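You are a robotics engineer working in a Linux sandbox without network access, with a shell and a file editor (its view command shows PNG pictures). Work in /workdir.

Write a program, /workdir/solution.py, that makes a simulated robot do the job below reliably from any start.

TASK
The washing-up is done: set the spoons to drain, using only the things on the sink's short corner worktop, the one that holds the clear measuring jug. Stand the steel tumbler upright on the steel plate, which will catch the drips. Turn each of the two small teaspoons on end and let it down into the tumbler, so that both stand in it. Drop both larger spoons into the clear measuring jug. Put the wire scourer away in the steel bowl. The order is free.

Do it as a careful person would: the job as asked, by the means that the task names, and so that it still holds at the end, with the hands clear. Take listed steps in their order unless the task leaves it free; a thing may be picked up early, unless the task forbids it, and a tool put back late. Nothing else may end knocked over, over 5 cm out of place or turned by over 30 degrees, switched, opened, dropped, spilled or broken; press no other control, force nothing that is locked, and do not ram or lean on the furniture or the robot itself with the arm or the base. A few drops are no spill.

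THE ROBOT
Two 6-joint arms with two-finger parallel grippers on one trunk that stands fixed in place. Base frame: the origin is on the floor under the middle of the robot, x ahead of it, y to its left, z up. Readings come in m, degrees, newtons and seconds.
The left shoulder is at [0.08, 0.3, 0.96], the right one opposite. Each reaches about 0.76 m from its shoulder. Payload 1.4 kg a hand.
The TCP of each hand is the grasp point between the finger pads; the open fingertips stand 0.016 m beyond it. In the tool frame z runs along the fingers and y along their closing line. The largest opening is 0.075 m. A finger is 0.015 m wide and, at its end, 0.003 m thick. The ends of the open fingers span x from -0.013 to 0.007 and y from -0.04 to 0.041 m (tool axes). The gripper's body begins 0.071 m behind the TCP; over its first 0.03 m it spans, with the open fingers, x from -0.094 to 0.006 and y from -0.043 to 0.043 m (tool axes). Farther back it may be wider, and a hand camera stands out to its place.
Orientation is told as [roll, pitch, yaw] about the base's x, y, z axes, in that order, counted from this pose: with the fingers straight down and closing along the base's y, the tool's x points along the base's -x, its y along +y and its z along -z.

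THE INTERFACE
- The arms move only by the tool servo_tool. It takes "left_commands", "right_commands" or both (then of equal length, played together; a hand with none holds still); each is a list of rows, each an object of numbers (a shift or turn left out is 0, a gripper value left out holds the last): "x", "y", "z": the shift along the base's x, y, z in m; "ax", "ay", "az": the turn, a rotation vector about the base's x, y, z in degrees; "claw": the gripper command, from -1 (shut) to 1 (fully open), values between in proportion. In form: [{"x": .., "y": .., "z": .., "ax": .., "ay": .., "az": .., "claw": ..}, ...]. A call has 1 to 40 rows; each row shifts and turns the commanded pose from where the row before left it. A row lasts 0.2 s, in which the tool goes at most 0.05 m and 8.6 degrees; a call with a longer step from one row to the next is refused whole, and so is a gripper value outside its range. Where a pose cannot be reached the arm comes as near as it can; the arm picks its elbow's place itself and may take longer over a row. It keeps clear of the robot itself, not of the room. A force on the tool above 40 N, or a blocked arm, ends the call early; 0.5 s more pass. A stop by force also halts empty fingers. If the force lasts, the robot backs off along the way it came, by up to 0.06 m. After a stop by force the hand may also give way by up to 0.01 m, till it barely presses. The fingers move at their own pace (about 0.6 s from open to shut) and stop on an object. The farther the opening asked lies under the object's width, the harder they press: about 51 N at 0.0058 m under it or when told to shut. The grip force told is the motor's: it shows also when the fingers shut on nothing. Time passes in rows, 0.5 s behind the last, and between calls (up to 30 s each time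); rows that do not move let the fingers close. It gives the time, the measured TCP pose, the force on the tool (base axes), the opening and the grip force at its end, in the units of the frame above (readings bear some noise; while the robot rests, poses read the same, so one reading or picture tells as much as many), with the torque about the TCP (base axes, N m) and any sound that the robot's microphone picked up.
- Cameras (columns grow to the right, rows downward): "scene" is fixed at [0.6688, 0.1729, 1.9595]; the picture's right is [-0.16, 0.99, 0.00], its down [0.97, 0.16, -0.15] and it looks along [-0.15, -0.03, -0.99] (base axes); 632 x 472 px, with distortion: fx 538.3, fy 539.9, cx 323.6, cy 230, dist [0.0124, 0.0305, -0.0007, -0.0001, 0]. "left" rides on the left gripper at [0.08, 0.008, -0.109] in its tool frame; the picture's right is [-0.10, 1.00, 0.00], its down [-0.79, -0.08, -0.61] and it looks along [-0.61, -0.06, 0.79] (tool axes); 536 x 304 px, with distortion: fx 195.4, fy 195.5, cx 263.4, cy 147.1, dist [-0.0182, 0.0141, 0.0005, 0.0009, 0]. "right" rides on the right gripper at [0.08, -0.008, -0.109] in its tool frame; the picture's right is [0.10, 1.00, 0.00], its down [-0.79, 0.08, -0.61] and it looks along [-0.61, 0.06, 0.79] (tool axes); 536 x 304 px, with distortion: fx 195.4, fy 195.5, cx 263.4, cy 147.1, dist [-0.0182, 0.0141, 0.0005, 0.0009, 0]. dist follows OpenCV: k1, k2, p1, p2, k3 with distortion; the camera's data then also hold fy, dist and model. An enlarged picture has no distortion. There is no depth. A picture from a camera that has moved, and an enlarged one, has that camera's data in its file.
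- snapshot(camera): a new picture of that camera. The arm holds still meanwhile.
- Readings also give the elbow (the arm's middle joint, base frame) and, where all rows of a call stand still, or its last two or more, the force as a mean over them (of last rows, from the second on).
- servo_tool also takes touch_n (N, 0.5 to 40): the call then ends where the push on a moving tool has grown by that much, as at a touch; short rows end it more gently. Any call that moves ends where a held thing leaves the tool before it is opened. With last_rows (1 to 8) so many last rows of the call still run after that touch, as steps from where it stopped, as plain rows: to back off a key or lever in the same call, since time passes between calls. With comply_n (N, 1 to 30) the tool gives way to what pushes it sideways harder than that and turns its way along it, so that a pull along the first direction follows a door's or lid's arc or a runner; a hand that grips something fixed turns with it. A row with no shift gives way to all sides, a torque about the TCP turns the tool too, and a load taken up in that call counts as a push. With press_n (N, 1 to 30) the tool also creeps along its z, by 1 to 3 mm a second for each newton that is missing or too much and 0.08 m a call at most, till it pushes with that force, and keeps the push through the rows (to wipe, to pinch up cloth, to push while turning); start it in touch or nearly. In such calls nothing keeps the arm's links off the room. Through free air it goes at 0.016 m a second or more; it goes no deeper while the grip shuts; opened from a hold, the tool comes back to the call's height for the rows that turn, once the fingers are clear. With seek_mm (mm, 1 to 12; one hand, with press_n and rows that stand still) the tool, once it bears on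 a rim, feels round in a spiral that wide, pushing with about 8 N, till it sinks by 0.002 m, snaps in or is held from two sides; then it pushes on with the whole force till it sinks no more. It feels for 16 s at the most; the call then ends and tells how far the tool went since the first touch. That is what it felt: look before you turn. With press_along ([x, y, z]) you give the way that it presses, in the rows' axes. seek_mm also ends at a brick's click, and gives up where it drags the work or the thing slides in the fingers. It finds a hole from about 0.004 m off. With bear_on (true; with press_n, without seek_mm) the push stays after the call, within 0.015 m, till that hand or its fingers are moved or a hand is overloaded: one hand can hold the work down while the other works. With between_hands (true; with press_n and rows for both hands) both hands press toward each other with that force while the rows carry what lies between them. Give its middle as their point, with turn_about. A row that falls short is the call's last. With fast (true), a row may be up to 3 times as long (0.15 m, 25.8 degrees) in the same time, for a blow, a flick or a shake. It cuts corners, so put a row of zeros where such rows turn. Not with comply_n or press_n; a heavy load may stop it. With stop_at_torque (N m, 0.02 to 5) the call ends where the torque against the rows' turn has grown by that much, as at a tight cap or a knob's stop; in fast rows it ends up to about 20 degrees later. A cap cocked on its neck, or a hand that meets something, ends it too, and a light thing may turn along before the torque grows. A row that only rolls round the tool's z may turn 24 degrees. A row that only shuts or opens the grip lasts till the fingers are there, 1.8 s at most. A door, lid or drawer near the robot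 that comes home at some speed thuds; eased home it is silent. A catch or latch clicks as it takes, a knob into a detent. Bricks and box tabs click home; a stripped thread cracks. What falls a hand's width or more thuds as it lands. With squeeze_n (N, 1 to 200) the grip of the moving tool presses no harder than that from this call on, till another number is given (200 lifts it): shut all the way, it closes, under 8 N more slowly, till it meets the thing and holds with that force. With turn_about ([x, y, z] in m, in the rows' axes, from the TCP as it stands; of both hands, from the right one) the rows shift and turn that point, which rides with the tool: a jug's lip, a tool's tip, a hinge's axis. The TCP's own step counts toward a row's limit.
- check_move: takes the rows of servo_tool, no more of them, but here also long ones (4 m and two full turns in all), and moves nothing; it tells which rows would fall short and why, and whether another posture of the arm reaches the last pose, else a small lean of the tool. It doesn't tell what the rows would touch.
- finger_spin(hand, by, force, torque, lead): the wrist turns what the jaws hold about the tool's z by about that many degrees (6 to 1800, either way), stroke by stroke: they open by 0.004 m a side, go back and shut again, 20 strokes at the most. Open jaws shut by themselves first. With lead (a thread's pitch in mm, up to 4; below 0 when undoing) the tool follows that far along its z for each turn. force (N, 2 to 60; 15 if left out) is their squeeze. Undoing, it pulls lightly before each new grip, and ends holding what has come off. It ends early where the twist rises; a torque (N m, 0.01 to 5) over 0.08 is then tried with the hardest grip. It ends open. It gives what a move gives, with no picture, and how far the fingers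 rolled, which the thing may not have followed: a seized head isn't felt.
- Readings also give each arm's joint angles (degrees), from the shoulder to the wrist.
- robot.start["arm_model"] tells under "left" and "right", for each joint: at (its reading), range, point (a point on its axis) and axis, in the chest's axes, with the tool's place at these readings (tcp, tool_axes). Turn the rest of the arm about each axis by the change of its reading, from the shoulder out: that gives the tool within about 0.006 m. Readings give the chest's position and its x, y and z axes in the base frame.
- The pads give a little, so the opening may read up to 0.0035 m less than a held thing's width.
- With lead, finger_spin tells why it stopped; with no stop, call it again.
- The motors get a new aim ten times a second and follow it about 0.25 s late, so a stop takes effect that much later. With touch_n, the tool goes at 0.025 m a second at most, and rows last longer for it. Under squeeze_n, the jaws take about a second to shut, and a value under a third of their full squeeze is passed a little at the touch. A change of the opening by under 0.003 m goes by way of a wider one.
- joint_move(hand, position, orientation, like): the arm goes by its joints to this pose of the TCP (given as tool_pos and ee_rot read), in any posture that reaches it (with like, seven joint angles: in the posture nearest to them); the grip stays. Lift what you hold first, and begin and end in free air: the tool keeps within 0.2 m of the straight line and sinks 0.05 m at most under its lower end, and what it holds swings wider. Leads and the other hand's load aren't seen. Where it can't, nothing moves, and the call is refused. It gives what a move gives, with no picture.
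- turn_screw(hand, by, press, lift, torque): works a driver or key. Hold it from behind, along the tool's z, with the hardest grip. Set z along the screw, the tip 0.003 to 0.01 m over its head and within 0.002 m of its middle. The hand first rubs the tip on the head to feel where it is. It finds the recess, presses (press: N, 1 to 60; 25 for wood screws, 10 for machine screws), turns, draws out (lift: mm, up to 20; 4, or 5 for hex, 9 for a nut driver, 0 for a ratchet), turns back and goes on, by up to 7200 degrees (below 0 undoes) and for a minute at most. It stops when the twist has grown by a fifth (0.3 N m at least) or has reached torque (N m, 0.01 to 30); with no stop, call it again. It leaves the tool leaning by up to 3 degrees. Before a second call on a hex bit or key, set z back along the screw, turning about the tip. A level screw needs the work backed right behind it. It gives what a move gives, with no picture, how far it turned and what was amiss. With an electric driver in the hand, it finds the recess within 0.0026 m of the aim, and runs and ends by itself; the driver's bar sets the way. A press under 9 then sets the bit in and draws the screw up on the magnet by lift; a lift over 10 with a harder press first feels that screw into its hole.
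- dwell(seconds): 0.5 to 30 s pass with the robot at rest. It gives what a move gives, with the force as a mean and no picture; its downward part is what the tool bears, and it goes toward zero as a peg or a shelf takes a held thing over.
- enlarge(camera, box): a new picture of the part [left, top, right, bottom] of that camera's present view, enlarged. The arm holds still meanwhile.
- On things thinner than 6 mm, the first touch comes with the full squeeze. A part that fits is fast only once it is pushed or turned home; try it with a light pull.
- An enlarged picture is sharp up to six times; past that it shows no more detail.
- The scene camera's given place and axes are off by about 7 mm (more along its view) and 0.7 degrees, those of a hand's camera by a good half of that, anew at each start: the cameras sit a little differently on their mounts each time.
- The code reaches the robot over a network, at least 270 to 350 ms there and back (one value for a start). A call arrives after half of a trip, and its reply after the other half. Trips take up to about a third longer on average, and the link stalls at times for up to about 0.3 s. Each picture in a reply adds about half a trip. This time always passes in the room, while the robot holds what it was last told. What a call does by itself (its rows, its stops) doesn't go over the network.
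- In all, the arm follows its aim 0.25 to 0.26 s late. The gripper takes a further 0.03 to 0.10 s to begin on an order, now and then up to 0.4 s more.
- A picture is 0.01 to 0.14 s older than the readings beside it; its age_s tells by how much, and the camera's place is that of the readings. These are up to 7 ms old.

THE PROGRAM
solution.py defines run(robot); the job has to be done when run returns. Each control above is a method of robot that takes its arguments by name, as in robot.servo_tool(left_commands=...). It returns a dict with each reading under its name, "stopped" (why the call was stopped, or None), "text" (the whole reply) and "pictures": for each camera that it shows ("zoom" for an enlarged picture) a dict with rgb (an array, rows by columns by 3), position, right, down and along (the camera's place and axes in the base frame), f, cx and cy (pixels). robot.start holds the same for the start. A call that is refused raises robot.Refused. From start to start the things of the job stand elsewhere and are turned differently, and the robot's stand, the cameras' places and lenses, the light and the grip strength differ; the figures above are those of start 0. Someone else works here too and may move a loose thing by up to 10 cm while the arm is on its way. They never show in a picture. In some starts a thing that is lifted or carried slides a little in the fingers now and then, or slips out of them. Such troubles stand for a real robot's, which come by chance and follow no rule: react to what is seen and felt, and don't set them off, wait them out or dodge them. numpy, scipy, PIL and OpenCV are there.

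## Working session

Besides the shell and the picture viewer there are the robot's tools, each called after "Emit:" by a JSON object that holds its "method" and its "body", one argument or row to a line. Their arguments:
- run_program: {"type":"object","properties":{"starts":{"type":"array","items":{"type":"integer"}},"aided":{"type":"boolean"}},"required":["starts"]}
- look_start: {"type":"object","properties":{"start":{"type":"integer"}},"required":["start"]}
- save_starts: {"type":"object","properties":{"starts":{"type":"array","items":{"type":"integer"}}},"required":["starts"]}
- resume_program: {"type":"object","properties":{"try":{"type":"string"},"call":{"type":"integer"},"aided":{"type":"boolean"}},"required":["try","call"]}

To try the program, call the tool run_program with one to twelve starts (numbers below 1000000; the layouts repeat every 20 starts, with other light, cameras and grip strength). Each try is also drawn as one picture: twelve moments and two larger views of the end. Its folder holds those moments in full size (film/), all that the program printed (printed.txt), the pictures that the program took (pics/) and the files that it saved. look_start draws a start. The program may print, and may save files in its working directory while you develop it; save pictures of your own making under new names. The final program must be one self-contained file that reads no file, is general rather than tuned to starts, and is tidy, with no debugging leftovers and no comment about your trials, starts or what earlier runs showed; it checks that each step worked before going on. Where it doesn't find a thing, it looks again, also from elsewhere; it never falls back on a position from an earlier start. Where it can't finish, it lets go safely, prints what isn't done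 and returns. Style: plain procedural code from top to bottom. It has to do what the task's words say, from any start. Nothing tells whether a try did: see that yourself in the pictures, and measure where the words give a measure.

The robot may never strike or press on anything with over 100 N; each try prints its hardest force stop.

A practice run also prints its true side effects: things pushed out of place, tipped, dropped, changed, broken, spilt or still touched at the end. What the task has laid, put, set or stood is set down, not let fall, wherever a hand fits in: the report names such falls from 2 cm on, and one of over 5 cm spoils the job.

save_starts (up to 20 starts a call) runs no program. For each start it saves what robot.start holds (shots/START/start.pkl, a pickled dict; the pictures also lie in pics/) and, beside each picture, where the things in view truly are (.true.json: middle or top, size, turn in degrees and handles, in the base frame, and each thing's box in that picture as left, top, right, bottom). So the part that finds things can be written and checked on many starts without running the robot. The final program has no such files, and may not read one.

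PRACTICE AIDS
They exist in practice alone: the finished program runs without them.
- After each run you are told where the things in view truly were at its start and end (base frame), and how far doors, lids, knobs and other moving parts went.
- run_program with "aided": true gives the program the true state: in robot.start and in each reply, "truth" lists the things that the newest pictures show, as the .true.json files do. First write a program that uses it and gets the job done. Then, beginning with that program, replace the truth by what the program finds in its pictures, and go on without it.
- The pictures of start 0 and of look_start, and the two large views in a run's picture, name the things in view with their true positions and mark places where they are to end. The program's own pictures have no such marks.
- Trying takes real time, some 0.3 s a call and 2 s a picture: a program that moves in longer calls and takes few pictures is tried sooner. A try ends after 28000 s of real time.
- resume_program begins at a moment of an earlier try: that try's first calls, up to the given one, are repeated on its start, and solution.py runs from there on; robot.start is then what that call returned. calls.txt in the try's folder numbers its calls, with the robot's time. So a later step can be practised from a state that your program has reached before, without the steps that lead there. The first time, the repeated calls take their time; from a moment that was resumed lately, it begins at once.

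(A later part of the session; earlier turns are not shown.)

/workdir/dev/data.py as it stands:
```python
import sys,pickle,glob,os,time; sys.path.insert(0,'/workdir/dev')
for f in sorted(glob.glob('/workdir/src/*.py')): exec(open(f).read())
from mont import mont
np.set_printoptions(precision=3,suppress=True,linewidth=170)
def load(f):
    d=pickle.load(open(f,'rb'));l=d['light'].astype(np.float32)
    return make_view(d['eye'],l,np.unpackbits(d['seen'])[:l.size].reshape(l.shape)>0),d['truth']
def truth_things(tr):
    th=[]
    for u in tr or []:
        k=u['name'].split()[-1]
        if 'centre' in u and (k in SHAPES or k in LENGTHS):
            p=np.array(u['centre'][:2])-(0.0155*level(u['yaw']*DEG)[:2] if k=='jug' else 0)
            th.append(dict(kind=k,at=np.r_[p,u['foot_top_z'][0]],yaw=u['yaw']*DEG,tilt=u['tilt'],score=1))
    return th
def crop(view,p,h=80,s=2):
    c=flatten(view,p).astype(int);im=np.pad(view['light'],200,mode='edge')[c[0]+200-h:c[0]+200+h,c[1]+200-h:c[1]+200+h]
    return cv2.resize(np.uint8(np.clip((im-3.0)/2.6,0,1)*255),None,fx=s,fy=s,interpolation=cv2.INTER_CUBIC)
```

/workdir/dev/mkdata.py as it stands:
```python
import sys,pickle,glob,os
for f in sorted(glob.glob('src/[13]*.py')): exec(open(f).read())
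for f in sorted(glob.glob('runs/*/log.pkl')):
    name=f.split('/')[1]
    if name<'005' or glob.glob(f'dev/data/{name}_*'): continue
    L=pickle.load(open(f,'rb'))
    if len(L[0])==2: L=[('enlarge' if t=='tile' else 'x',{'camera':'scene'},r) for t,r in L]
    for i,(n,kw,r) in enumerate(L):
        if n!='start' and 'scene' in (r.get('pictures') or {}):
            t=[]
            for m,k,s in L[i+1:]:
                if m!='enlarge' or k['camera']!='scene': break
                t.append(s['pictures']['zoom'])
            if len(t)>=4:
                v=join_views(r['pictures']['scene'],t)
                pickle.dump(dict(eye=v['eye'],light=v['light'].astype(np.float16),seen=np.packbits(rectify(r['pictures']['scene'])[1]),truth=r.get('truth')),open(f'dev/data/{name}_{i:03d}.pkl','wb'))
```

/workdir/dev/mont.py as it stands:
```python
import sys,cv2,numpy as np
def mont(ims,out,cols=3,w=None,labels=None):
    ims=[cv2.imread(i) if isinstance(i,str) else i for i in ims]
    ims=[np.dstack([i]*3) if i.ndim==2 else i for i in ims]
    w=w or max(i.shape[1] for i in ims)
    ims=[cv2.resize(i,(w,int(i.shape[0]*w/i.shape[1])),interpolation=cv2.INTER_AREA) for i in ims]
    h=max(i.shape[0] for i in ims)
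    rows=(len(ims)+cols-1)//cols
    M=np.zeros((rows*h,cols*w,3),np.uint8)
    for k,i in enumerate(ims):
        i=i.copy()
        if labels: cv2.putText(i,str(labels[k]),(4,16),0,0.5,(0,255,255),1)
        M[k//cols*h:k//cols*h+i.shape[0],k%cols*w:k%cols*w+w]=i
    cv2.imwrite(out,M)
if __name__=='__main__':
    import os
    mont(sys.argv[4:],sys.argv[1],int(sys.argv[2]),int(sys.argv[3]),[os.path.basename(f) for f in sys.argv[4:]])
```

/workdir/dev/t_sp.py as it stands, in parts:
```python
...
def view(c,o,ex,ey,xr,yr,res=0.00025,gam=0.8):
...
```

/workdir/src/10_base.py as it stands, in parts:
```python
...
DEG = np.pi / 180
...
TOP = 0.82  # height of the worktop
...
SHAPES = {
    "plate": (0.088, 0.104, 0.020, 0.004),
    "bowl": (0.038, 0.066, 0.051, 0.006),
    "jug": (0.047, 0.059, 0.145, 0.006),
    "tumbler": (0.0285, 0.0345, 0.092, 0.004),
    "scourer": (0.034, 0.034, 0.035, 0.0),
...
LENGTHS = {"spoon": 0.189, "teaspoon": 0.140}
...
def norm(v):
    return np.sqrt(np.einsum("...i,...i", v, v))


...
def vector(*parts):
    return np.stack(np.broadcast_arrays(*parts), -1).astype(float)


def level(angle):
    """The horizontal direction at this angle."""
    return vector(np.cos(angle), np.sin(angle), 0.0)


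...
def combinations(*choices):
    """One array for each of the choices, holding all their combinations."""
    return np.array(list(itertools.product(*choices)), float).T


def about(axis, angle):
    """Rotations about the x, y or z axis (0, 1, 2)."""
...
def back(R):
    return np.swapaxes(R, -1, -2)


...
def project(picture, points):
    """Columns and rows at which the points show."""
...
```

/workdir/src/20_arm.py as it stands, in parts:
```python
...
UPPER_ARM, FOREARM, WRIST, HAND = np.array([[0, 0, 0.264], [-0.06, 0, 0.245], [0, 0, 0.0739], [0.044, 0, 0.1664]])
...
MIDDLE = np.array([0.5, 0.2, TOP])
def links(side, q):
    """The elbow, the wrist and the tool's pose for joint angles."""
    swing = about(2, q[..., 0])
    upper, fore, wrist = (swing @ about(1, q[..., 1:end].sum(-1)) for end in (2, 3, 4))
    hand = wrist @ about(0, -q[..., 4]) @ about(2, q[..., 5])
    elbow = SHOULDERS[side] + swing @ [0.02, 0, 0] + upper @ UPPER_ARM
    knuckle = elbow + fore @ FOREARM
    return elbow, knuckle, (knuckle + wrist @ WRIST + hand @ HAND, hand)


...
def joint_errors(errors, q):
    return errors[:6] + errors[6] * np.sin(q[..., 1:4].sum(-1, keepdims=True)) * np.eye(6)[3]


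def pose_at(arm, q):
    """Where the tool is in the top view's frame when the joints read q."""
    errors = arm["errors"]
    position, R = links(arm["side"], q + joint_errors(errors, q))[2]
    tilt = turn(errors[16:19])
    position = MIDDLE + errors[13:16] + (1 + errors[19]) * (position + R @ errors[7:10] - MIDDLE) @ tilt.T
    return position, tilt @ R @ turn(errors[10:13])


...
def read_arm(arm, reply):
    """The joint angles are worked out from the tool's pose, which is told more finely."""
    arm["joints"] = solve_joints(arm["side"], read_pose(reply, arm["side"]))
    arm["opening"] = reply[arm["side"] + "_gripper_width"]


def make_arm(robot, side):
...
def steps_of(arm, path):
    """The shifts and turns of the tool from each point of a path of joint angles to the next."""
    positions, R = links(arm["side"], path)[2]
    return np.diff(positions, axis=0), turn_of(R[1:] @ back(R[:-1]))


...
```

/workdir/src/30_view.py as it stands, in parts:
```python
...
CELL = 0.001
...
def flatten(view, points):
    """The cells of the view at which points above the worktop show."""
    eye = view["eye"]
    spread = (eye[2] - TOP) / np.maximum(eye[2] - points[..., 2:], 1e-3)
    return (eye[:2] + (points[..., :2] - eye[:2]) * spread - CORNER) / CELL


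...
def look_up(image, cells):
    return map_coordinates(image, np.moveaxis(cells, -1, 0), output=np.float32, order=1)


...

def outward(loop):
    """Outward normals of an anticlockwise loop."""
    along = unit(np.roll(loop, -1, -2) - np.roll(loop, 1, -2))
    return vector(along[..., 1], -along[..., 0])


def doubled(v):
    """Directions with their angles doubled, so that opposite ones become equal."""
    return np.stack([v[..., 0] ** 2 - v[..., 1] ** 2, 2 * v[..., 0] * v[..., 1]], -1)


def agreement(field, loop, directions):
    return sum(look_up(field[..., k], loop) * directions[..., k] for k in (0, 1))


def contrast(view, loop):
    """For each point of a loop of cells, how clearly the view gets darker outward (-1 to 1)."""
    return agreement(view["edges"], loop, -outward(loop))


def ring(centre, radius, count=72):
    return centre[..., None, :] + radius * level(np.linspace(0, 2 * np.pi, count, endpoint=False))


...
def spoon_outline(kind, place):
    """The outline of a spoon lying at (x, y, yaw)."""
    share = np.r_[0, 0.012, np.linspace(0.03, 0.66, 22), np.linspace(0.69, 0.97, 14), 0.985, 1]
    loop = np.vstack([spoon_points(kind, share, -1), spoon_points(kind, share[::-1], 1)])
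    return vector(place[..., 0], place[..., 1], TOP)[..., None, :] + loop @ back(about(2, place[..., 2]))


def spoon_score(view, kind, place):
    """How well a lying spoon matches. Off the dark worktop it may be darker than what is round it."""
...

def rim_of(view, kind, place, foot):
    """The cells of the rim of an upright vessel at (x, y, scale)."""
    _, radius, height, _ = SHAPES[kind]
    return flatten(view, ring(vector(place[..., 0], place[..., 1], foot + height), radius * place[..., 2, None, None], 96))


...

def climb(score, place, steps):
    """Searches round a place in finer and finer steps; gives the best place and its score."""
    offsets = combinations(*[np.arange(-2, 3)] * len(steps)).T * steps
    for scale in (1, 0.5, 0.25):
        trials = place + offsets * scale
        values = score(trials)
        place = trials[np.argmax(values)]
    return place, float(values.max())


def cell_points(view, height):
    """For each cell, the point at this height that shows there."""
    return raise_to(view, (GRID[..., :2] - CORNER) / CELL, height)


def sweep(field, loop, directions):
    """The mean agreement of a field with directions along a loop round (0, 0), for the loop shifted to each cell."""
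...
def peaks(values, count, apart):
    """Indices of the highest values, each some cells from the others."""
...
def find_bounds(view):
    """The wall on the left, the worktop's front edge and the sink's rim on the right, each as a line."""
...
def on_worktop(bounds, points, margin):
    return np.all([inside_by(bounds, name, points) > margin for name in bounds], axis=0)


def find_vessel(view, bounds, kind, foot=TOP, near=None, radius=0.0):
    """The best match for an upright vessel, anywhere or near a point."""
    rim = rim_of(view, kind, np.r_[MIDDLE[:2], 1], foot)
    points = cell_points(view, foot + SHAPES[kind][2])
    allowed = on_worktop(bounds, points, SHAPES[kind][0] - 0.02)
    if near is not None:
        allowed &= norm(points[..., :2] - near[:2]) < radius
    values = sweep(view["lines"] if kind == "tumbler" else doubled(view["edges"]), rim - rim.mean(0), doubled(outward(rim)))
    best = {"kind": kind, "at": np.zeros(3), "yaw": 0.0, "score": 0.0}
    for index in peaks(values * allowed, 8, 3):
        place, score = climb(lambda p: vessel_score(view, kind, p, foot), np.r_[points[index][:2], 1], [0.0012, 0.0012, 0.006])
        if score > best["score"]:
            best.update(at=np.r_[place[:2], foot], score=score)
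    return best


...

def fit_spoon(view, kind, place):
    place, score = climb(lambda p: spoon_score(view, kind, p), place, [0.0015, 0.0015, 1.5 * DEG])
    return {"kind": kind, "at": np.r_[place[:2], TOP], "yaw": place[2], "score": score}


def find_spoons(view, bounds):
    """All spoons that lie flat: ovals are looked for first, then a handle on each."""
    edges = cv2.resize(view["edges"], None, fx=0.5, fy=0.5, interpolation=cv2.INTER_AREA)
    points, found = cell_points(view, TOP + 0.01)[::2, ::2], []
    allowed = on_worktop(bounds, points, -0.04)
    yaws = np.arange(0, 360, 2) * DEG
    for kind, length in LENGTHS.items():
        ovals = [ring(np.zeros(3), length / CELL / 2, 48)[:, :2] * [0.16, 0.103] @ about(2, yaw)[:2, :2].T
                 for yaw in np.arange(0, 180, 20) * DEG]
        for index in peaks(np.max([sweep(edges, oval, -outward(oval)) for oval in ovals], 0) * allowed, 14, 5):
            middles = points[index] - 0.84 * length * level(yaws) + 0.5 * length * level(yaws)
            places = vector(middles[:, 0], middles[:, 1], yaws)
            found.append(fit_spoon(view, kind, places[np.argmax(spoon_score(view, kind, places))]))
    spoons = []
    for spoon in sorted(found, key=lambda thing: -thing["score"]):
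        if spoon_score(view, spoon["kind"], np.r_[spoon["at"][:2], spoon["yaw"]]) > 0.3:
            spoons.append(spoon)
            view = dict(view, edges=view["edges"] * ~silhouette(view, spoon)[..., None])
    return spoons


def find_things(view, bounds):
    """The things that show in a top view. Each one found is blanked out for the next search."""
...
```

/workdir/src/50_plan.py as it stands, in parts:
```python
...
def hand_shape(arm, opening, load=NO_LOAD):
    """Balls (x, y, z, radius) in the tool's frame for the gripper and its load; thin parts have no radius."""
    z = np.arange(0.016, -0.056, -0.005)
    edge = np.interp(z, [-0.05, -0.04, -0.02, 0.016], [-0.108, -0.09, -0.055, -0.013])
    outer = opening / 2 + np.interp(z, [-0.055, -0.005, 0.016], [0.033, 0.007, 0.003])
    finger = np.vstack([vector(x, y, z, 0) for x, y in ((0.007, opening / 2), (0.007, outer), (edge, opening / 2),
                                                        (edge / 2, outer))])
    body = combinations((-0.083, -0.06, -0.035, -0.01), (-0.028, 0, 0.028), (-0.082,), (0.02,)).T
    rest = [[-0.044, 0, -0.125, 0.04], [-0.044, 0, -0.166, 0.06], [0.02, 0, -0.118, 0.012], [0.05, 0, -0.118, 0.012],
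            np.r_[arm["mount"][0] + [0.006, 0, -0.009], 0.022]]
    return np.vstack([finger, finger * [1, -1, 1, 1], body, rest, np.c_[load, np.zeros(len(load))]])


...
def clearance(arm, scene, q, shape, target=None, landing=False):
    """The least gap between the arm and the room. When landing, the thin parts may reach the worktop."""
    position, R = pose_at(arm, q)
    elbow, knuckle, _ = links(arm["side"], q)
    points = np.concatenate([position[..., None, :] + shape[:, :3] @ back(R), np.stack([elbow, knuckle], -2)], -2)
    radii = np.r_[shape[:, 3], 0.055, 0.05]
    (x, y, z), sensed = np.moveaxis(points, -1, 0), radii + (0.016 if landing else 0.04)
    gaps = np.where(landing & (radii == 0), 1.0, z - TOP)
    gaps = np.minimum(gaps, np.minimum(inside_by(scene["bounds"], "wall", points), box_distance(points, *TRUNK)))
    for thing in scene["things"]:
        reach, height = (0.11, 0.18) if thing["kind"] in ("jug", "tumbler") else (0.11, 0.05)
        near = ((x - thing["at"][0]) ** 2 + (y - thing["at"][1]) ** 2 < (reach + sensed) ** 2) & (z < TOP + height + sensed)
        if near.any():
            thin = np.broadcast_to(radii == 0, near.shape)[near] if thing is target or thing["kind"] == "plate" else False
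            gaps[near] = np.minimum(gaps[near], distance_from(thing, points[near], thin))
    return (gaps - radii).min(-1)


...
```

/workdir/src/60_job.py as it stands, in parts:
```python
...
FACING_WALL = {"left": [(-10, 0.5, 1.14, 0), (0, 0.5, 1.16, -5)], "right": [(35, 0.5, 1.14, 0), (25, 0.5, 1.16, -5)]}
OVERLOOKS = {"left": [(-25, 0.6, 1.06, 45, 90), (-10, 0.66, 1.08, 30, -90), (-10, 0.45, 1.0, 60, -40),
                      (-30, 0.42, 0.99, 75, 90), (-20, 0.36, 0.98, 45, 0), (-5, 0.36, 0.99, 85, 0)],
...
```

View /workdir/view/a.png

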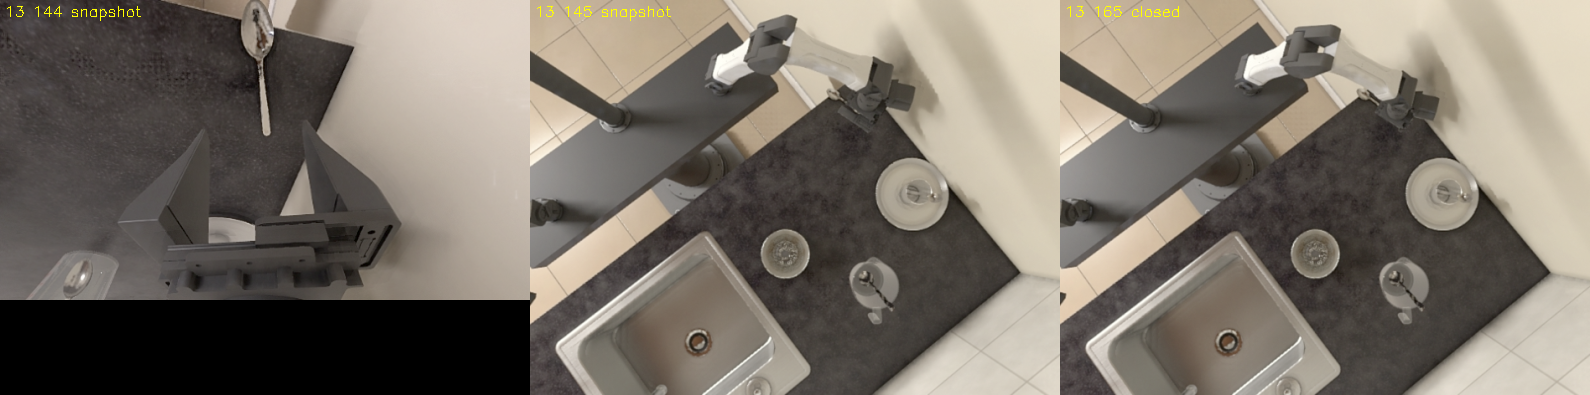

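```bash
cd /workdir && cat > dev/t_arm.py <<'EOF'
exec(open('dev/data.py').read())
import types
L=pickle.load(open('runs/010_start18/log.pkl','rb'))
print(L[16][2]['text'][:900]);print(L[18][2]['text'][-700:])
ims=[];lab=[]
for s,idx in ((13,[165,145]),(15,[132,60,38]),(17,[99,150]),(11,[99])):
    L=pickle.load(open(f'runs/010_start{s}/log.pkl','rb'))
    arm=make_arm(types.SimpleNamespace(start=L[0][2]),'left')
    for i in idx:
        r=[x[2] for x in L[:i] if 'left_tool_pos' in x[2]][-1];read_arm(arm,r);pic=L[i][2]['pictures']['scene'];q=arm['joints']
        elbow,knuckle,(p,R)=links('left',q);sh=hand_shape(arm,arm['opening'])
        w=about(2,q[0])@about(1,q[1:4].sum());c5=knuckle+w@WRIST
        pts=np.vstack([p+sh[:,:3]@R.T,elbow,knuckle]);rad=np.r_[sh[:,3],0.055,0.05]
        c=project(pic,c5);S=4;x0,y0=(c-[70,70]).astype(int)
        im=cv2.resize(np.pad(np.uint8(255*(pic['rgb'][...,::-1]/255.)**0.5),((100,100),(100,100),(0,0)))[y0+100:y0+240,x0+100:x0+240],None,fx=S,fy=S,interpolation=cv2.INTER_CUBIC)
        px=lambda P:tuple(((project(pic,P)-[x0,y0]+0.5)*S).astype(int).tolist())
        for P,r_ in zip(pts,rad): cv2.circle(im,px(P),max(1,int(S*r_*pic['f']/((P-pic['position'])@pic['along']))),(0,255,0),1)
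        for d in (0,0.025,0.05,0.075,0.1): cv2.circle(im,px(c5-d*w[:,0]),3,(0,0,255),-1)
        ims.append(im);lab.append(f'{s} {i}')
mont(ims,'view/a.png',4,420,lab)
EOF
python3 dev/t_arm.py
```

```text
clock: 40.4
left_tool_pos: [0.7175, 0.1779, 1.0463]
left_ee_rot: [-53.0, -1.1, 79.2]
left_ft_force: [-2.2, 0.2, -1.1]
left_ft_torque: [0.07, -0.08, 0.01]
left_gripper_width: 0.0751
left_gripper_force: 0.0
left_joint angles: [5.9, 58.1, 0.0, 24.1, 44.8, 86.8, 86.2]
left_elbow: [0.3047, 0.277, 1.0976]
right_tool_pos: [0.2496, -0.4103, 1.0299]
right_ee_rot: [0.0, -14.5, -29.5]
right_ft_force: [1.4, -0.5, 1.6]
right_ft_torque: [0.05, 0.04, 0.02]
right_gripper_width: 0.0751
right_gripper_force: 0.1
right_joint angles: [-30.2, -14.0, 0.0, 104.6, 74.8, 89.8, -0.7]
right_elbow: [0.0252, -0.274, 1.2148]
left joints allow a turn about the tool's z of: [0.0, -30.0]
chest position: [-0.0002, 0.0001, 0.9602]
chest axes: [[1.0, 0.0, 0.0], [0.0, 1.0, 0.0], [0.0, 0.0, 1.0]]
t_gripper_force: 0.1
left_joint angles: [6.0, 29.4, 0.0, 67.6, 59.5, 88.8, 35.1]
left_elbow: [0.2073, 0.2827, 1.192]
right_tool_pos: [0.2496, -0.4103, 1.0297]
right_ee_rot: [-0.1, -14.5, -29.4]
right_ft_force: [-0.2, 0.2, 0.0]
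right_ft_torque: [-0.01, 0.01, -0.04]
right_gripper_width: 0.0751
right_gripper_force: 0.1
right_joint angles: [-30.1, -14.0, 0.0, 104.7, 74.8, 89.9, -0.7]
right_elbow: [0.0252, -0.274, 1.2148]
left joints allow a turn about the tool's z of: [160.0, -80.0]
chest position: [-0.0002, 0.0001, 0.9602]
chest axes: [[1.0, 0.0, 0.0], [0.0, 1.0, 0.0], [0.0, 0.0, 1.0]]
stops so far: 1
stopped in row 11 (left hand): the arm was blocked; the commanded pose is now the measured one
```

View /workdir/view/a.png

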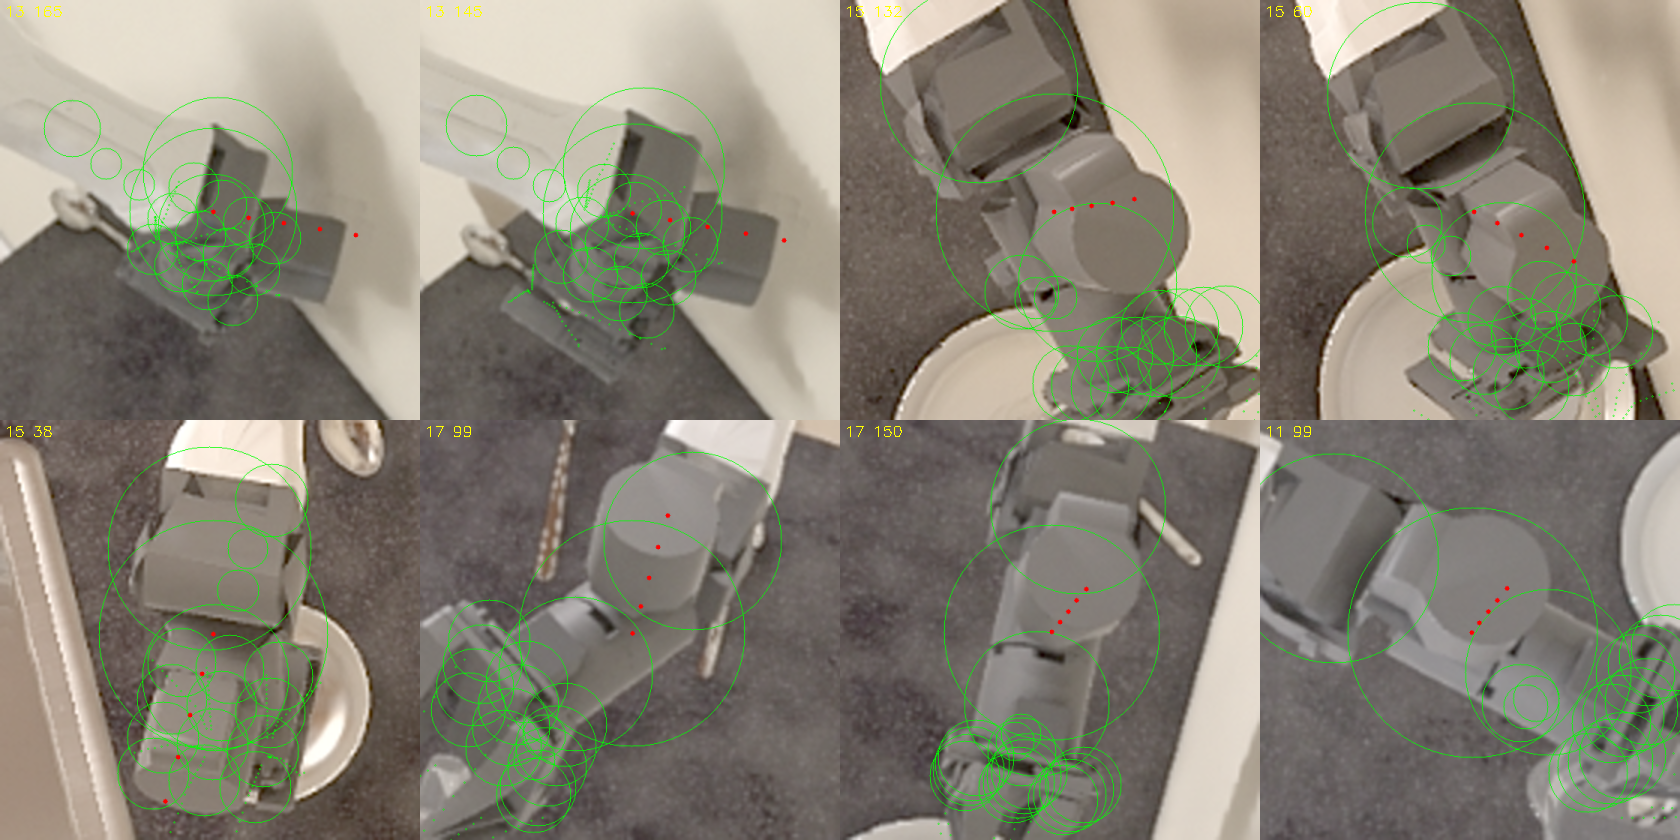

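```bash
cd /workdir && python3 - <<'EOF'
def sub(f,a,b,n=1):
    s=open(f).read(); assert s.count(a)==n,(f,a,s.count(a)); open(f,'w').write(s.replace(a,b))
a='src/20_arm.py';p='src/50_plan.py'
sub(a,'''"""The elbow, the wrist and the tool's pose for joint angles."""''','''"""The places of the elbow, the wrist and the wrist's motor, and the tool's pose, for joint angles."""''')
sub(a,'''    return elbow, knuckle, (knuckle + wrist @ WRIST + hand @ HAND, hand)''','''    motor = knuckle + wrist @ (WRIST - [0.068, 0, 0])
    return np.stack([elbow, knuckle, motor], -2), (knuckle + wrist @ WRIST + hand @ HAND, hand)''')
sub(a,"joint_errors(errors, q))[2]","joint_errors(errors, q))[1]")
sub(a,'links(arm["side"], path)[2]','links(arm["side"], path)[1]')
sub(p,'''    elbow, knuckle, _ = links(arm["side"], q)
    points = np.concatenate([position[..., None, :] + shape[:, :3] @ back(R), np.stack([elbow, knuckle], -2)], -2)
    radii = np.r_[shape[:, 3], 0.055, 0.05]
''','''    parts, (read_position, _) = links(arm["side"], q + joint_errors(arm["errors"], q))
    points = position[..., None, :] + np.concatenate([shape[:, :3] @ back(R), parts - read_position[..., None, :]], -2)
    radii = np.r_[shape[:, 3], 0.06, 0.055, 0.042]
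''')
sub(p,"[-0.044, 0, -0.166, 0.06]","[-0.044, 0, -0.166, 0.05]")
sub('src/60_job.py',"(-10, 0.66, 1.08, 30, -90)","(-10, 0.63, 1.07, 30, -90)")
EOF
python3 dev/mkdata.py; ls dev/data | wc -l
cat > dev/t_all.py <<'EOF'
exec(open('dev/data.py').read())
ims=[];lab=[]
for f in sorted(glob.glob('dev/data/*')):
    if len(sys.argv)>1 and not any(a in f for a in sys.argv[1:]): continue
    v,tr=load(f);th=truth_things(tr);b=find_bounds(v);t0=time.time()
    found=find_things(v,b);o=f[9:-4];off=found[0]['at']-[t for t in th if t['kind']=='plate'][0]['at']
    for t in found:
        c=[u for u in th if u['kind']==t['kind']];u=min(c,key=lambda u:norm((u['at']+off-t['at'])[:2]));e=norm((u['at']+off-t['at'])[:2])
        o+=f" {t['kind'][:3]} {t['score']:.2f}"+(f"!{e*1000:.0f}" if e>0.012 else '')
    n=sum(u['kind'] in LENGTHS and u['at'][2]<0.823 and abs(u['tilt'])%180<20 for u in th)
    print(o,'| lying',n,'%.1fs'%(time.time()-t0),flush=True)
    if len(sys.argv)>1: ims.append(np.dstack([np.uint8(np.clip((v['light']-3)/2.6,0,1)*255)[50:800,50:950]]*3));lab.append(f[9:-4])
if ims: mont(ims,'view/a.png',2,800,lab)
EOF
python3 dev/t_all.py 010_start12_003 010_start16_003
```

```text
46
010_start12_003 pla 0.90 bow 0.90 jug 0.47 sco 0.56 tum 0.96 tea 0.83 spo 0.80 tea 0.72 tea 0.50!174 tea 0.32!304 | lying 4 4.8s
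010_start16_003 pla 0.90 bow 0.77 jug 0.35 sco 0.54 tum 0.95 tea 0.83 tea 0.78 spo 0.74 spo 0.65 tea 0.37!641 tea 0.37!439 | lying 4 4.5s
```

View /workdir/view/a.png

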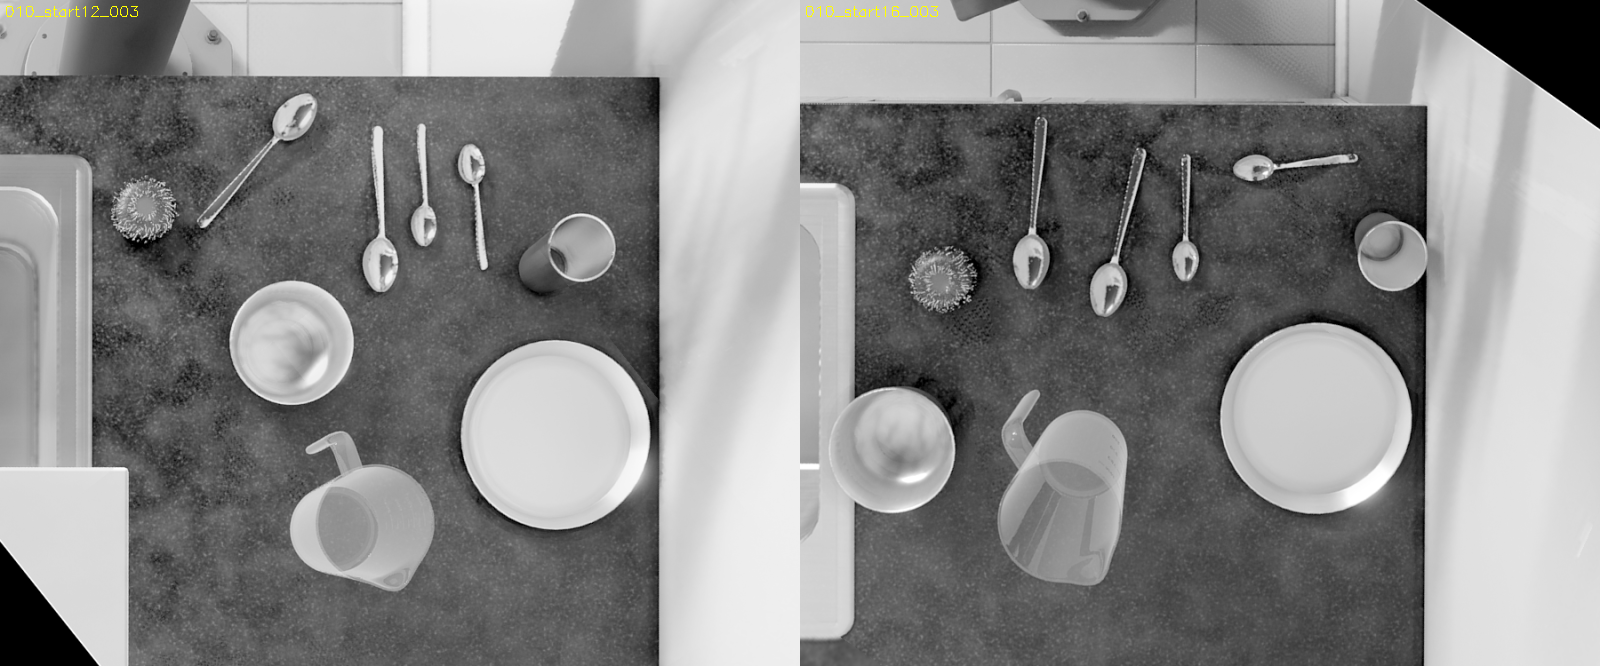

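```bash
cd /workdir && cat > dev/t_s12.py <<'EOF'
exec(open('dev/data.py').read())
v,tr=load('dev/data/010_start12_003.pkl');th=truth_things(tr);b=find_bounds(v)
u=[t for t in th if t['kind']=='spoon' and t['at'][1]<0.15][0]
f=fit_spoon(v,'spoon',np.r_[u['at'][:2]+[0.009,-0.005],u['yaw']]);print(f)
f=fit_spoon(v,'spoon',np.r_[f['at'][:2],f['yaw']]);print(f)
print(np.round(contrast(v,flatten(v,spoon_outline('spoon',np.r_[f['at'][:2],f['yaw']]))),1))
edges = cv2.resize(v["edges"], None, fx=0.5, fy=0.5, interpolation=cv2.INTER_AREA)
points=cell_points(v, TOP + 0.01)[::2, ::2];allowed = on_worktop(b, points, -0.04);length=0.189;kind='spoon';yaws = np.arange(0, 360, 2) * DEG
ovals = [ring(np.zeros(3), length / CELL / 2, 48)[:, :2] * [0.16, 0.103] @ about(2, yaw)[:2, :2].T for yaw in np.arange(0, 180, 20) * DEG]
val=np.max([sweep(edges, oval, -outward(oval)) for oval in ovals], 0) * allowed
for index in peaks(val, 14, 5):
    middles = points[index] - 0.84 * length * level(yaws) + 0.5 * length * level(yaws)
    places = vector(middles[:, 0], middles[:, 1], yaws);s=spoon_score(v, kind, places)
    if norm(points[index]-f['at'])<0.1: print(points[index],val[index],s.max(),yaws[s.argmax()]/DEG,fit_spoon(v,kind,places[s.argmax()]))
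print(f['at']+0.34*0.189*level(f['yaw']))
EOF
python3 dev/t_s12.py
```

```text
{'kind': 'spoon', 'at': array([0.381, 0.088, 0.82 ]), 'yaw': np.float64(2.4150993524471533), 'score': 0.6985821370276941}
{'kind': 'spoon', 'at': array([0.381, 0.088, 0.82 ]), 'yaw': np.float64(2.4150993524471533), 'score': 0.6985821370276941}
[ 0.2 -0.   0.8  0.9  0.9  0.9  0.8  0.9  0.9  0.9  0.8  0.9  0.9  0.9  0.9  0.9  0.9  0.9  0.9  0.9  0.9  0.9  0.8  0.2  0.5  0.5  0.3  0.   0.3  0.7  0.8  0.9  0.9
  0.8  0.8  0.8  0.8  0.8  0.8  0.6  0.7  0.8  0.8  0.8  0.9  0.9  0.9  0.9  0.9  0.7  0.8  0.5  0.4  0.4  0.5  0.6  0.4  0.9  0.6  0.7  0.8  0.8  0.8  0.8  0.8  0.7
  0.8  0.8  0.8  0.8  0.8  0.8  0.8  0.8  0.8  0.8  0.8  0.5 -0.5  0.8]
[0.336 0.128 0.83 ] 0.72171926 0.2619831532205866 134.0 {'kind': 'spoon', 'at': array([0.384, 0.078, 0.82 ]), 'yaw': np.float64(2.3452861823673805), 'score': 0.39053788667645106}
[0.322 0.126 0.83 ] 0.34485957 0.10877339450225518 40.0 {'kind': 'spoon', 'at': array([0.272, 0.083, 0.82 ]), 'yaw': np.float64(0.7112216701876892), 'score': 0.13737101513837602}
[0.333 0.131 0.82 ]
```

```bash
cd /workdir && python3 - <<'EOF'
def sub(f,a,b,n=1):
    s=open(f).read(); assert s.count(a)==n,(f,a,s.count(a)); open(f,'w').write(s.replace(a,b))
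v='src/30_view.py'
sub(v,'''def fit_spoon(view, kind, place):
    place, score = climb(lambda p: spoon_score(view, kind, p), place, [0.0015, 0.0015, 1.5 * DEG])
    return {"kind": kind, "at": np.r_[place[:2], TOP], "yaw": place[2], "score": score}
''','''def fit_spoon(view, kind, oval):
    """The best match for a spoon whose bowl is near a point."""
    def middles(places):
        return places - 0.34 * LENGTHS[kind] * level(places[..., 2])

    places = vector(oval[0], oval[1], np.arange(0, 360, 2) * DEG)
    place = places[np.argmax(spoon_score(view, kind, middles(places)))]
    for step in (0.002, 0.001):
        place, score = climb(lambda p: spoon_score(view, kind, middles(p)), place, [step, step, step / 0.1])
    return {"kind": kind, "at": np.r_[middles(place)[:2], TOP], "yaw": place[2], "score": score}
''')
sub(v,'''    yaws = np.arange(0, 360, 2) * DEG
    for kind, length''','''    for kind, length''')
sub(v,'''        for index in peaks(np.max([sweep(edges, oval, -outward(oval)) for oval in ovals], 0) * allowed, 14, 5):
            middles = points[index] - 0.84 * length * level(yaws) + 0.5 * length * level(yaws)
            places = vector(middles[:, 0], middles[:, 1], yaws)
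            found.append(fit_spoon(view, kind, places[np.argmax(spoon_score(view, kind, places))]))
''','''        values = np.max([sweep(edges, oval, -outward(oval)) for oval in ovals], 0) * allowed
        found += [fit_spoon(view, kind, points[index]) for index in peaks(values, 12, 5)]
''')
s=open(v).read()
i=s.index('def rim_of');j=s.index('def climb')
s=s[:i]+'''def vessel_outline(view, kind, place, foot):
    """The cells round an upright vessel at (x, y, scale): its rim, and the jug's foot where that sticks out."""
    foot_radius, rim_radius, height, _ = SHAPES[kind]
    base, rim = (flatten(view, ring(vector(place[..., 0], place[..., 1], foot + z), radius * place[..., 2, None, None], 96))
                 for radius, z in ((foot_radius, 0), (rim_radius, height)))
    sticks_out = np.sum((base - rim) * AROUND, -1, keepdims=True) > 0
    return np.where(sticks_out & (kind == "jug"), base, rim)


def vessel_match(view, kind, outline):
    """How clearly each point of a vessel's outline shows. The tumbler's rim is a thin bright line."""
    if kind == "tumbler":
        return agreement(view["lines"], outline, doubled(AROUND))
    match = agreement(view["edges"], outline, -AROUND)
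    return np.maximum(match, -0.5 * match)


def vessel_score(view, kind, place, foot):
    outline = vessel_outline(view, kind, place, foot)
    return vessel_match(view, kind, outline).sum(-1) / np.maximum(look_up(view["seen"], outline).sum(-1), 50)


'''+s[j:]
open(v,'w').write(s)
sub(v,'''    rim = rim_of(view, kind, np.r_[MIDDLE[:2], 1], foot)
''','''    rim = vessel_outline(view, kind, np.r_[view["eye"][:2], 1], foot)
''')
sub(v,"rim - rim.mean(0), doubled(outward(rim)))","rim - rim.mean(0), doubled(AROUND))")
sub(v,'''            best.update(at=np.r_[place[:2], foot], score=score)''','''            best.update(at=np.r_[place[:2], foot], scale=place[2], score=score)''')
sub(v,'''def outward(loop):''','''AROUND = level(np.linspace(0, 2 * np.pi, 96, endpoint=False))[:, :2]


def outward(loop):''')
EOF
python3 dev/t_all.py
```

```text
005_start20_004 pla 0.85 bow 0.87 jug 0.71 sco 0.56 tum 0.96 spo 0.81 tea 0.79 tea 0.78 spo 0.62 tea 0.37!668 tea 0.37!470 tea 0.32!309 | lying 4 5.2s
005_start23_004 pla 0.89 bow 0.89 jug 0.66 sco 0.51 tum 0.88 tea 0.84 tea 0.73 spo 0.69 spo 0.53 | lying 4 4.6s
005_start27_004 pla 0.91 bow 0.90 jug 0.73 sco 0.51 tum 0.97 tea 0.85 tea 0.82 spo 0.81 spo 0.79 tea 0.31!437 tea 0.31!553 | lying 4 4.7s
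005_start33_004 pla 0.88 bow 0.90 jug 0.71 sco 0.57 tum 0.96 tea 0.85 spo 0.83 spo 0.77 tea 0.73 tea 0.31!415 tea 0.30!434 | lying 4 4.3s
006_start40_004 pla 0.80 bow 0.54 jug 0.70 sco 0.51!14 tum 0.96 tea 0.73 spo 0.73 tea 0.69 spo 0.62 tea 0.36!678 tea 0.33!209 spo 0.33!294 | lying 4 4.6s
007_start41_004 pla 0.90 bow 0.89 jug 0.63 sco 0.53 tum 0.95 tea 0.82 spo 0.80 tea 0.78 spo 0.68 tea 0.37!514 tea 0.33!706 tea 0.32!78 | lying 4 4.4s
007_start42_004 pla 0.89 bow 0.82 jug 0.67 sco 0.55 tum 0.96 tea 0.84 tea 0.83 spo 0.79 spo 0.68 tea 0.35!456 tea 0.31!563 | lying 4 4.9s
008_start1_003 pla 0.91 bow 0.91 jug 0.64 sco 0.54 tum 0.96 spo 0.84 tea 0.83 tea 0.82 spo 0.75 tea 0.36!701 tea 0.35!510 spo 0.31!148 | lying 4 6.3s
008_start1_154 pla 0.89 bow 0.49!193 jug 0.56!180 sco 0.34!279 tum 0.47!263 spo 0.77 tea 0.68 tea 0.36!46 tea 0.34!584 tea 0.34!607 tea 0.32!296 | lying 2 4.5s
009_start0_003 pla 0.85 bow 0.88 jug 0.72 sco 0.65 tum 0.96 spo 0.83 tea 0.80 tea 0.78 spo 0.73 tea 0.37!663 tea 0.33!205 tea 0.32!445 | lying 4 5.1s
009_start0_186 pla 0.85 bow 0.88 jug 0.72 sco 0.66 tum 0.35!497 tea 0.37!620 tea 0.32!672 tea 0.30!606 | lying 0 5.1s
009_start2_003 pla 0.91 bow 0.89 jug 0.73 sco 0.54 tum 0.96 tea 0.84 tea 0.82 spo 0.82 spo 0.76 tea 0.35!447 | lying 4 5.8s
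009_start2_145 pla 0.91 bow 0.73!217 jug 0.65!198 sco 0.36!215 tum 0.34!188 spo 0.45 tea 0.35!508 | lying 1 6.5s
009_start3_003 pla 0.87 bow 0.88 jug 0.67 sco 0.51 tum 0.89 tea 0.84 tea 0.70 spo 0.68 spo 0.59 | lying 4 6.2s
009_start3_134 pla 0.87 bow 0.88 jug 0.64 sco 0.68 tum 0.89 tea 0.80 tea 0.75 tea 0.31!444 | lying 2 6.2s
009_start4_003 pla 0.92 bow 0.90 jug 0.66 sco 0.53 tum 0.82 tea 0.84 tea 0.73 spo 0.71 spo 0.71 tea 0.36!704 tea 0.36!514 | lying 4 6.1s
009_start4_152 pla 0.92 bow 0.90 jug 0.64 sco 0.61 tum 0.82 spo 0.66 tea 0.62 tea 0.37!494 tea 0.36!253 | lying 2 6.3s
009_start5_003 pla 0.90 bow 0.87 jug 0.64 sco 0.60 tum 0.94 tea 0.81 spo 0.78 tea 0.76 spo 0.74 tea 0.34!447 tea 0.33!577 tea 0.32!255 | lying 4 5.9s
009_start5_167 pla 0.91 bow 0.57!234 jug 0.48!217 sco 0.31!367 tum 0.51!236 tea 0.35!551 tea 0.33!545 tea 0.32!506 tea 0.31!170 | lying 0 6.6s
009_start6_003 pla 0.88 bow 0.90 jug 0.71 sco 0.57 tum 0.93 tea 0.83 spo 0.82 spo 0.80 tea 0.76 tea 0.36!516 tea 0.35!366 | lying 4 6.3s
009_start6_189 pla 0.89 bow 0.90 jug 0.71 sco 0.66 tum 0.32!545 tea 0.37!599 tea 0.35!597 tea 0.32!111 | lying 0 6.0s
009_start7_003 pla 0.92 bow 0.91 jug 0.74 sco 0.49 tum 0.96 tea 0.83 tea 0.80 spo 0.80 spo 0.79 tea 0.34!432 tea 0.34!638 tea 0.30!348 | lying 4 5.3s
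009_start7_161 pla 0.92 bow 0.55!256 jug 0.65!236 sco 0.39!128 tum 0.52!257 tea 0.34!632 tea 0.34!622 tea 0.32!538 tea 0.32!138 | lying 0 5.4s
009_start8_003 pla 0.91 bow 0.89 jug 0.66 sco 0.63 tum 0.92 tea 0.81 spo 0.81 tea 0.81 spo 0.66 tea 0.35!441 spo 0.32!601 | lying 4 5.3s
009_start8_172 pla 0.91 bow 0.89 jug 0.67 sco 0.62 tum 0.32!537 spo 0.36!450 tea 0.34!598 spo 0.32!288 | lying 0 5.7s
010_start10_003 pla 0.90 bow 0.84 jug 0.68 sco 0.58 tum 0.93 tea 0.82 spo 0.78 tea 0.76 spo 0.71 tea 0.33!433 | lying 4 5.3s
010_start10_187 pla 0.90 bow 0.60!279 jug 0.63!247 sco 0.35!300 tum 0.30!312 tea 0.68 tea 0.34!455 tea 0.31!111 | lying 1 4.9s
010_start11_003 pla 0.90 bow 0.90 jug 0.69 sco 0.55 tum 0.96 tea 0.85 tea 0.85 spo 0.78 spo 0.73 spo 0.38!126 | lying 4 4.5s
010_start11_185 pla 0.91 bow 0.90 jug 0.67 sco 0.65 tum 0.32!525 spo 0.37!432 | lying 0 4.3s
010_start12_003 pla 0.90 bow 0.90 jug 0.65 sco 0.56 tum 0.96 tea 0.84 spo 0.81 tea 0.72 tea 0.50!174 tea 0.32!326 | lying 4 4.6s
010_start12_162 pla 0.90 bow 0.54!217 jug 0.46!203 sco 0.29!110 tum 0.32!524 tea 0.31!117 | lying 0 4.7s
010_start13_003 pla 0.88 bow 0.90 jug 0.73 sco 0.61 tum 0.96 tea 0.84 spo 0.79 spo 0.73 tea 0.71 tea 0.37!658 tea 0.33!432 tea 0.31!386 | lying 4 6.1s
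010_start13_170 pla 0.88 bow 0.61!267 jug 0.58!238 sco 0.32!232 tum 0.30!533 tea 0.71 tea 0.37!636 tea 0.33!624 tea 0.32!564 | lying 1 5.2s
010_start14_003 pla 0.90 bow 0.89 jug 0.71 sco 0.58 tum 0.93 tea 0.84 tea 0.82 spo 0.80 spo 0.76 tea 0.31!476 tea 0.30!446 | lying 4 4.4s
010_start14_157 pla 0.90 bow 0.89 jug 0.70 sco 0.65 tum 0.30!480 tea 0.34!587 tea 0.33!115 tea 0.31!694 | lying 0 4.7s
010_start15_003 pla 0.92 bow 0.91 jug 0.73 sco 0.55 tum 0.94 tea 0.85 spo 0.83 spo 0.81 tea 0.73 spo 0.32!576 | lying 4 5.1s
010_start15_165 pla 0.92 bow 0.73!194 jug 0.85!171 sco 0.34!203 tum 0.31!266 spo 0.31!436 | lying 0 4.2s
010_start16_003 pla 0.90 bow 0.77 jug 0.54 sco 0.54 tum 0.95 tea 0.83 tea 0.79 spo 0.75 spo 0.65 tea 0.38!642 tea 0.37!440 tea 0.30!349 | lying 4 5.3s
010_start16_182 pla 0.90 bow 0.76 jug 0.55 sco 0.60 tum 0.29!497 tea 0.38!634 tea 0.37!641 tea 0.34!29 tea 0.30!127 tea 0.30!412 | lying 0 5.0s
010_start17_003 pla 0.92 bow 0.84 jug 0.69 sco 0.55 tum 0.97 spo 0.80 tea 0.74 tea 0.73 spo 0.67 tea 0.36!637 | lying 4 4.3s
010_start17_188 pla 0.92 bow 0.83 jug 0.68 sco 0.61 tum 0.33!175 tea 0.36!606 tea 0.34!684 | lying 0 4.9s
010_start18_003 pla 0.92 bow 0.91 jug 0.74 sco 0.56 tum 0.97 spo 0.83 tea 0.82 tea 0.81 spo 0.79 tea 0.40!438 tea 0.38!637 | lying 4 4.8s
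010_start19_003 pla 0.92 bow 0.91 jug 0.71 sco 0.55 tum 0.91 tea 0.83 spo 0.82 tea 0.80 spo 0.78 tea 0.38!656 tea 0.32!438 | lying 4 5.3s
010_start19_164 pla 0.92 bow 0.57!181 jug 0.54!165 sco 0.34!339 tum 0.30!463 spo 0.76 tea 0.38!550 tea 0.38!547 | lying 1 5.2s
010_start9_003 pla 0.90 bow 0.75 jug 0.67 sco 0.46!12 tum 0.96 tea 0.85 spo 0.81 spo 0.80 tea 0.73 tea 0.35!327 tea 0.34!403 | lying 4 6.5s
010_start9_177 pla 0.90 bow 0.65!213 jug 0.55!206 sco 0.31!303 tum 0.43!268 tea 0.36!594 spo 0.33!289 | lying 1 5.9s
```

```bash
cd /workdir && python3 - <<'EOF'
def sub(f,a,b,n=1):
    s=open(f).read(); assert s.count(a)==n,(f,a,s.count(a)); open(f,'w').write(s.replace(a,b))
v='src/30_view.py'
sub(v,'''    places = vector(oval[0], oval[1], np.arange(0, 360, 2) * DEG)
    place = places[np.argmax(spoon_score(view, kind, middles(places)))]
    for step in (0.002, 0.001):
        place, score = climb(lambda p: spoon_score(view, kind, middles(p)), place, [step, step, step / 0.1])
''','''    place = np.r_[oval[:2], 0]
    for shifts, turns in (([0], np.arange(0, 360, 2)), (np.arange(-0.004, 0.005, 0.002), np.arange(-8, 9))):
        places = place + combinations(shifts, shifts, turns * DEG).T
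        place = places[np.argmax(spoon_score(view, kind, middles(places)))]
    place, score = climb(lambda p: spoon_score(view, kind, middles(p)), place, [0.001, 0.001, 0.5 * DEG])
''')
EOF
python3 dev/t_all.py 010_start12_003 006_start40 005_start23 010_start9_003
```

```text
005_start23_004 pla 0.89 bow 0.89 jug 0.66 sco 0.51 tum 0.88 tea 0.84 tea 0.73 spo 0.69 spo 0.53 | lying 4 6.7s
006_start40_004 pla 0.80 bow 0.54 jug 0.70 sco 0.51!14 tum 0.96 tea 0.73 spo 0.73 tea 0.69 spo 0.61 tea 0.38!679 tea 0.33!209 spo 0.33!294 | lying 4 6.9s
010_start12_003 pla 0.90 bow 0.90 jug 0.65 sco 0.56 tum 0.96 tea 0.84 spo 0.81 tea 0.72 spo 0.70 tea 0.31!330 | lying 4 6.2s
010_start9_003 pla 0.90 bow 0.75 jug 0.67 sco 0.46!12 tum 0.96 tea 0.85 spo 0.81 spo 0.80 tea 0.73 tea 0.35!327 tea 0.34!403 | lying 4 6.1s
```

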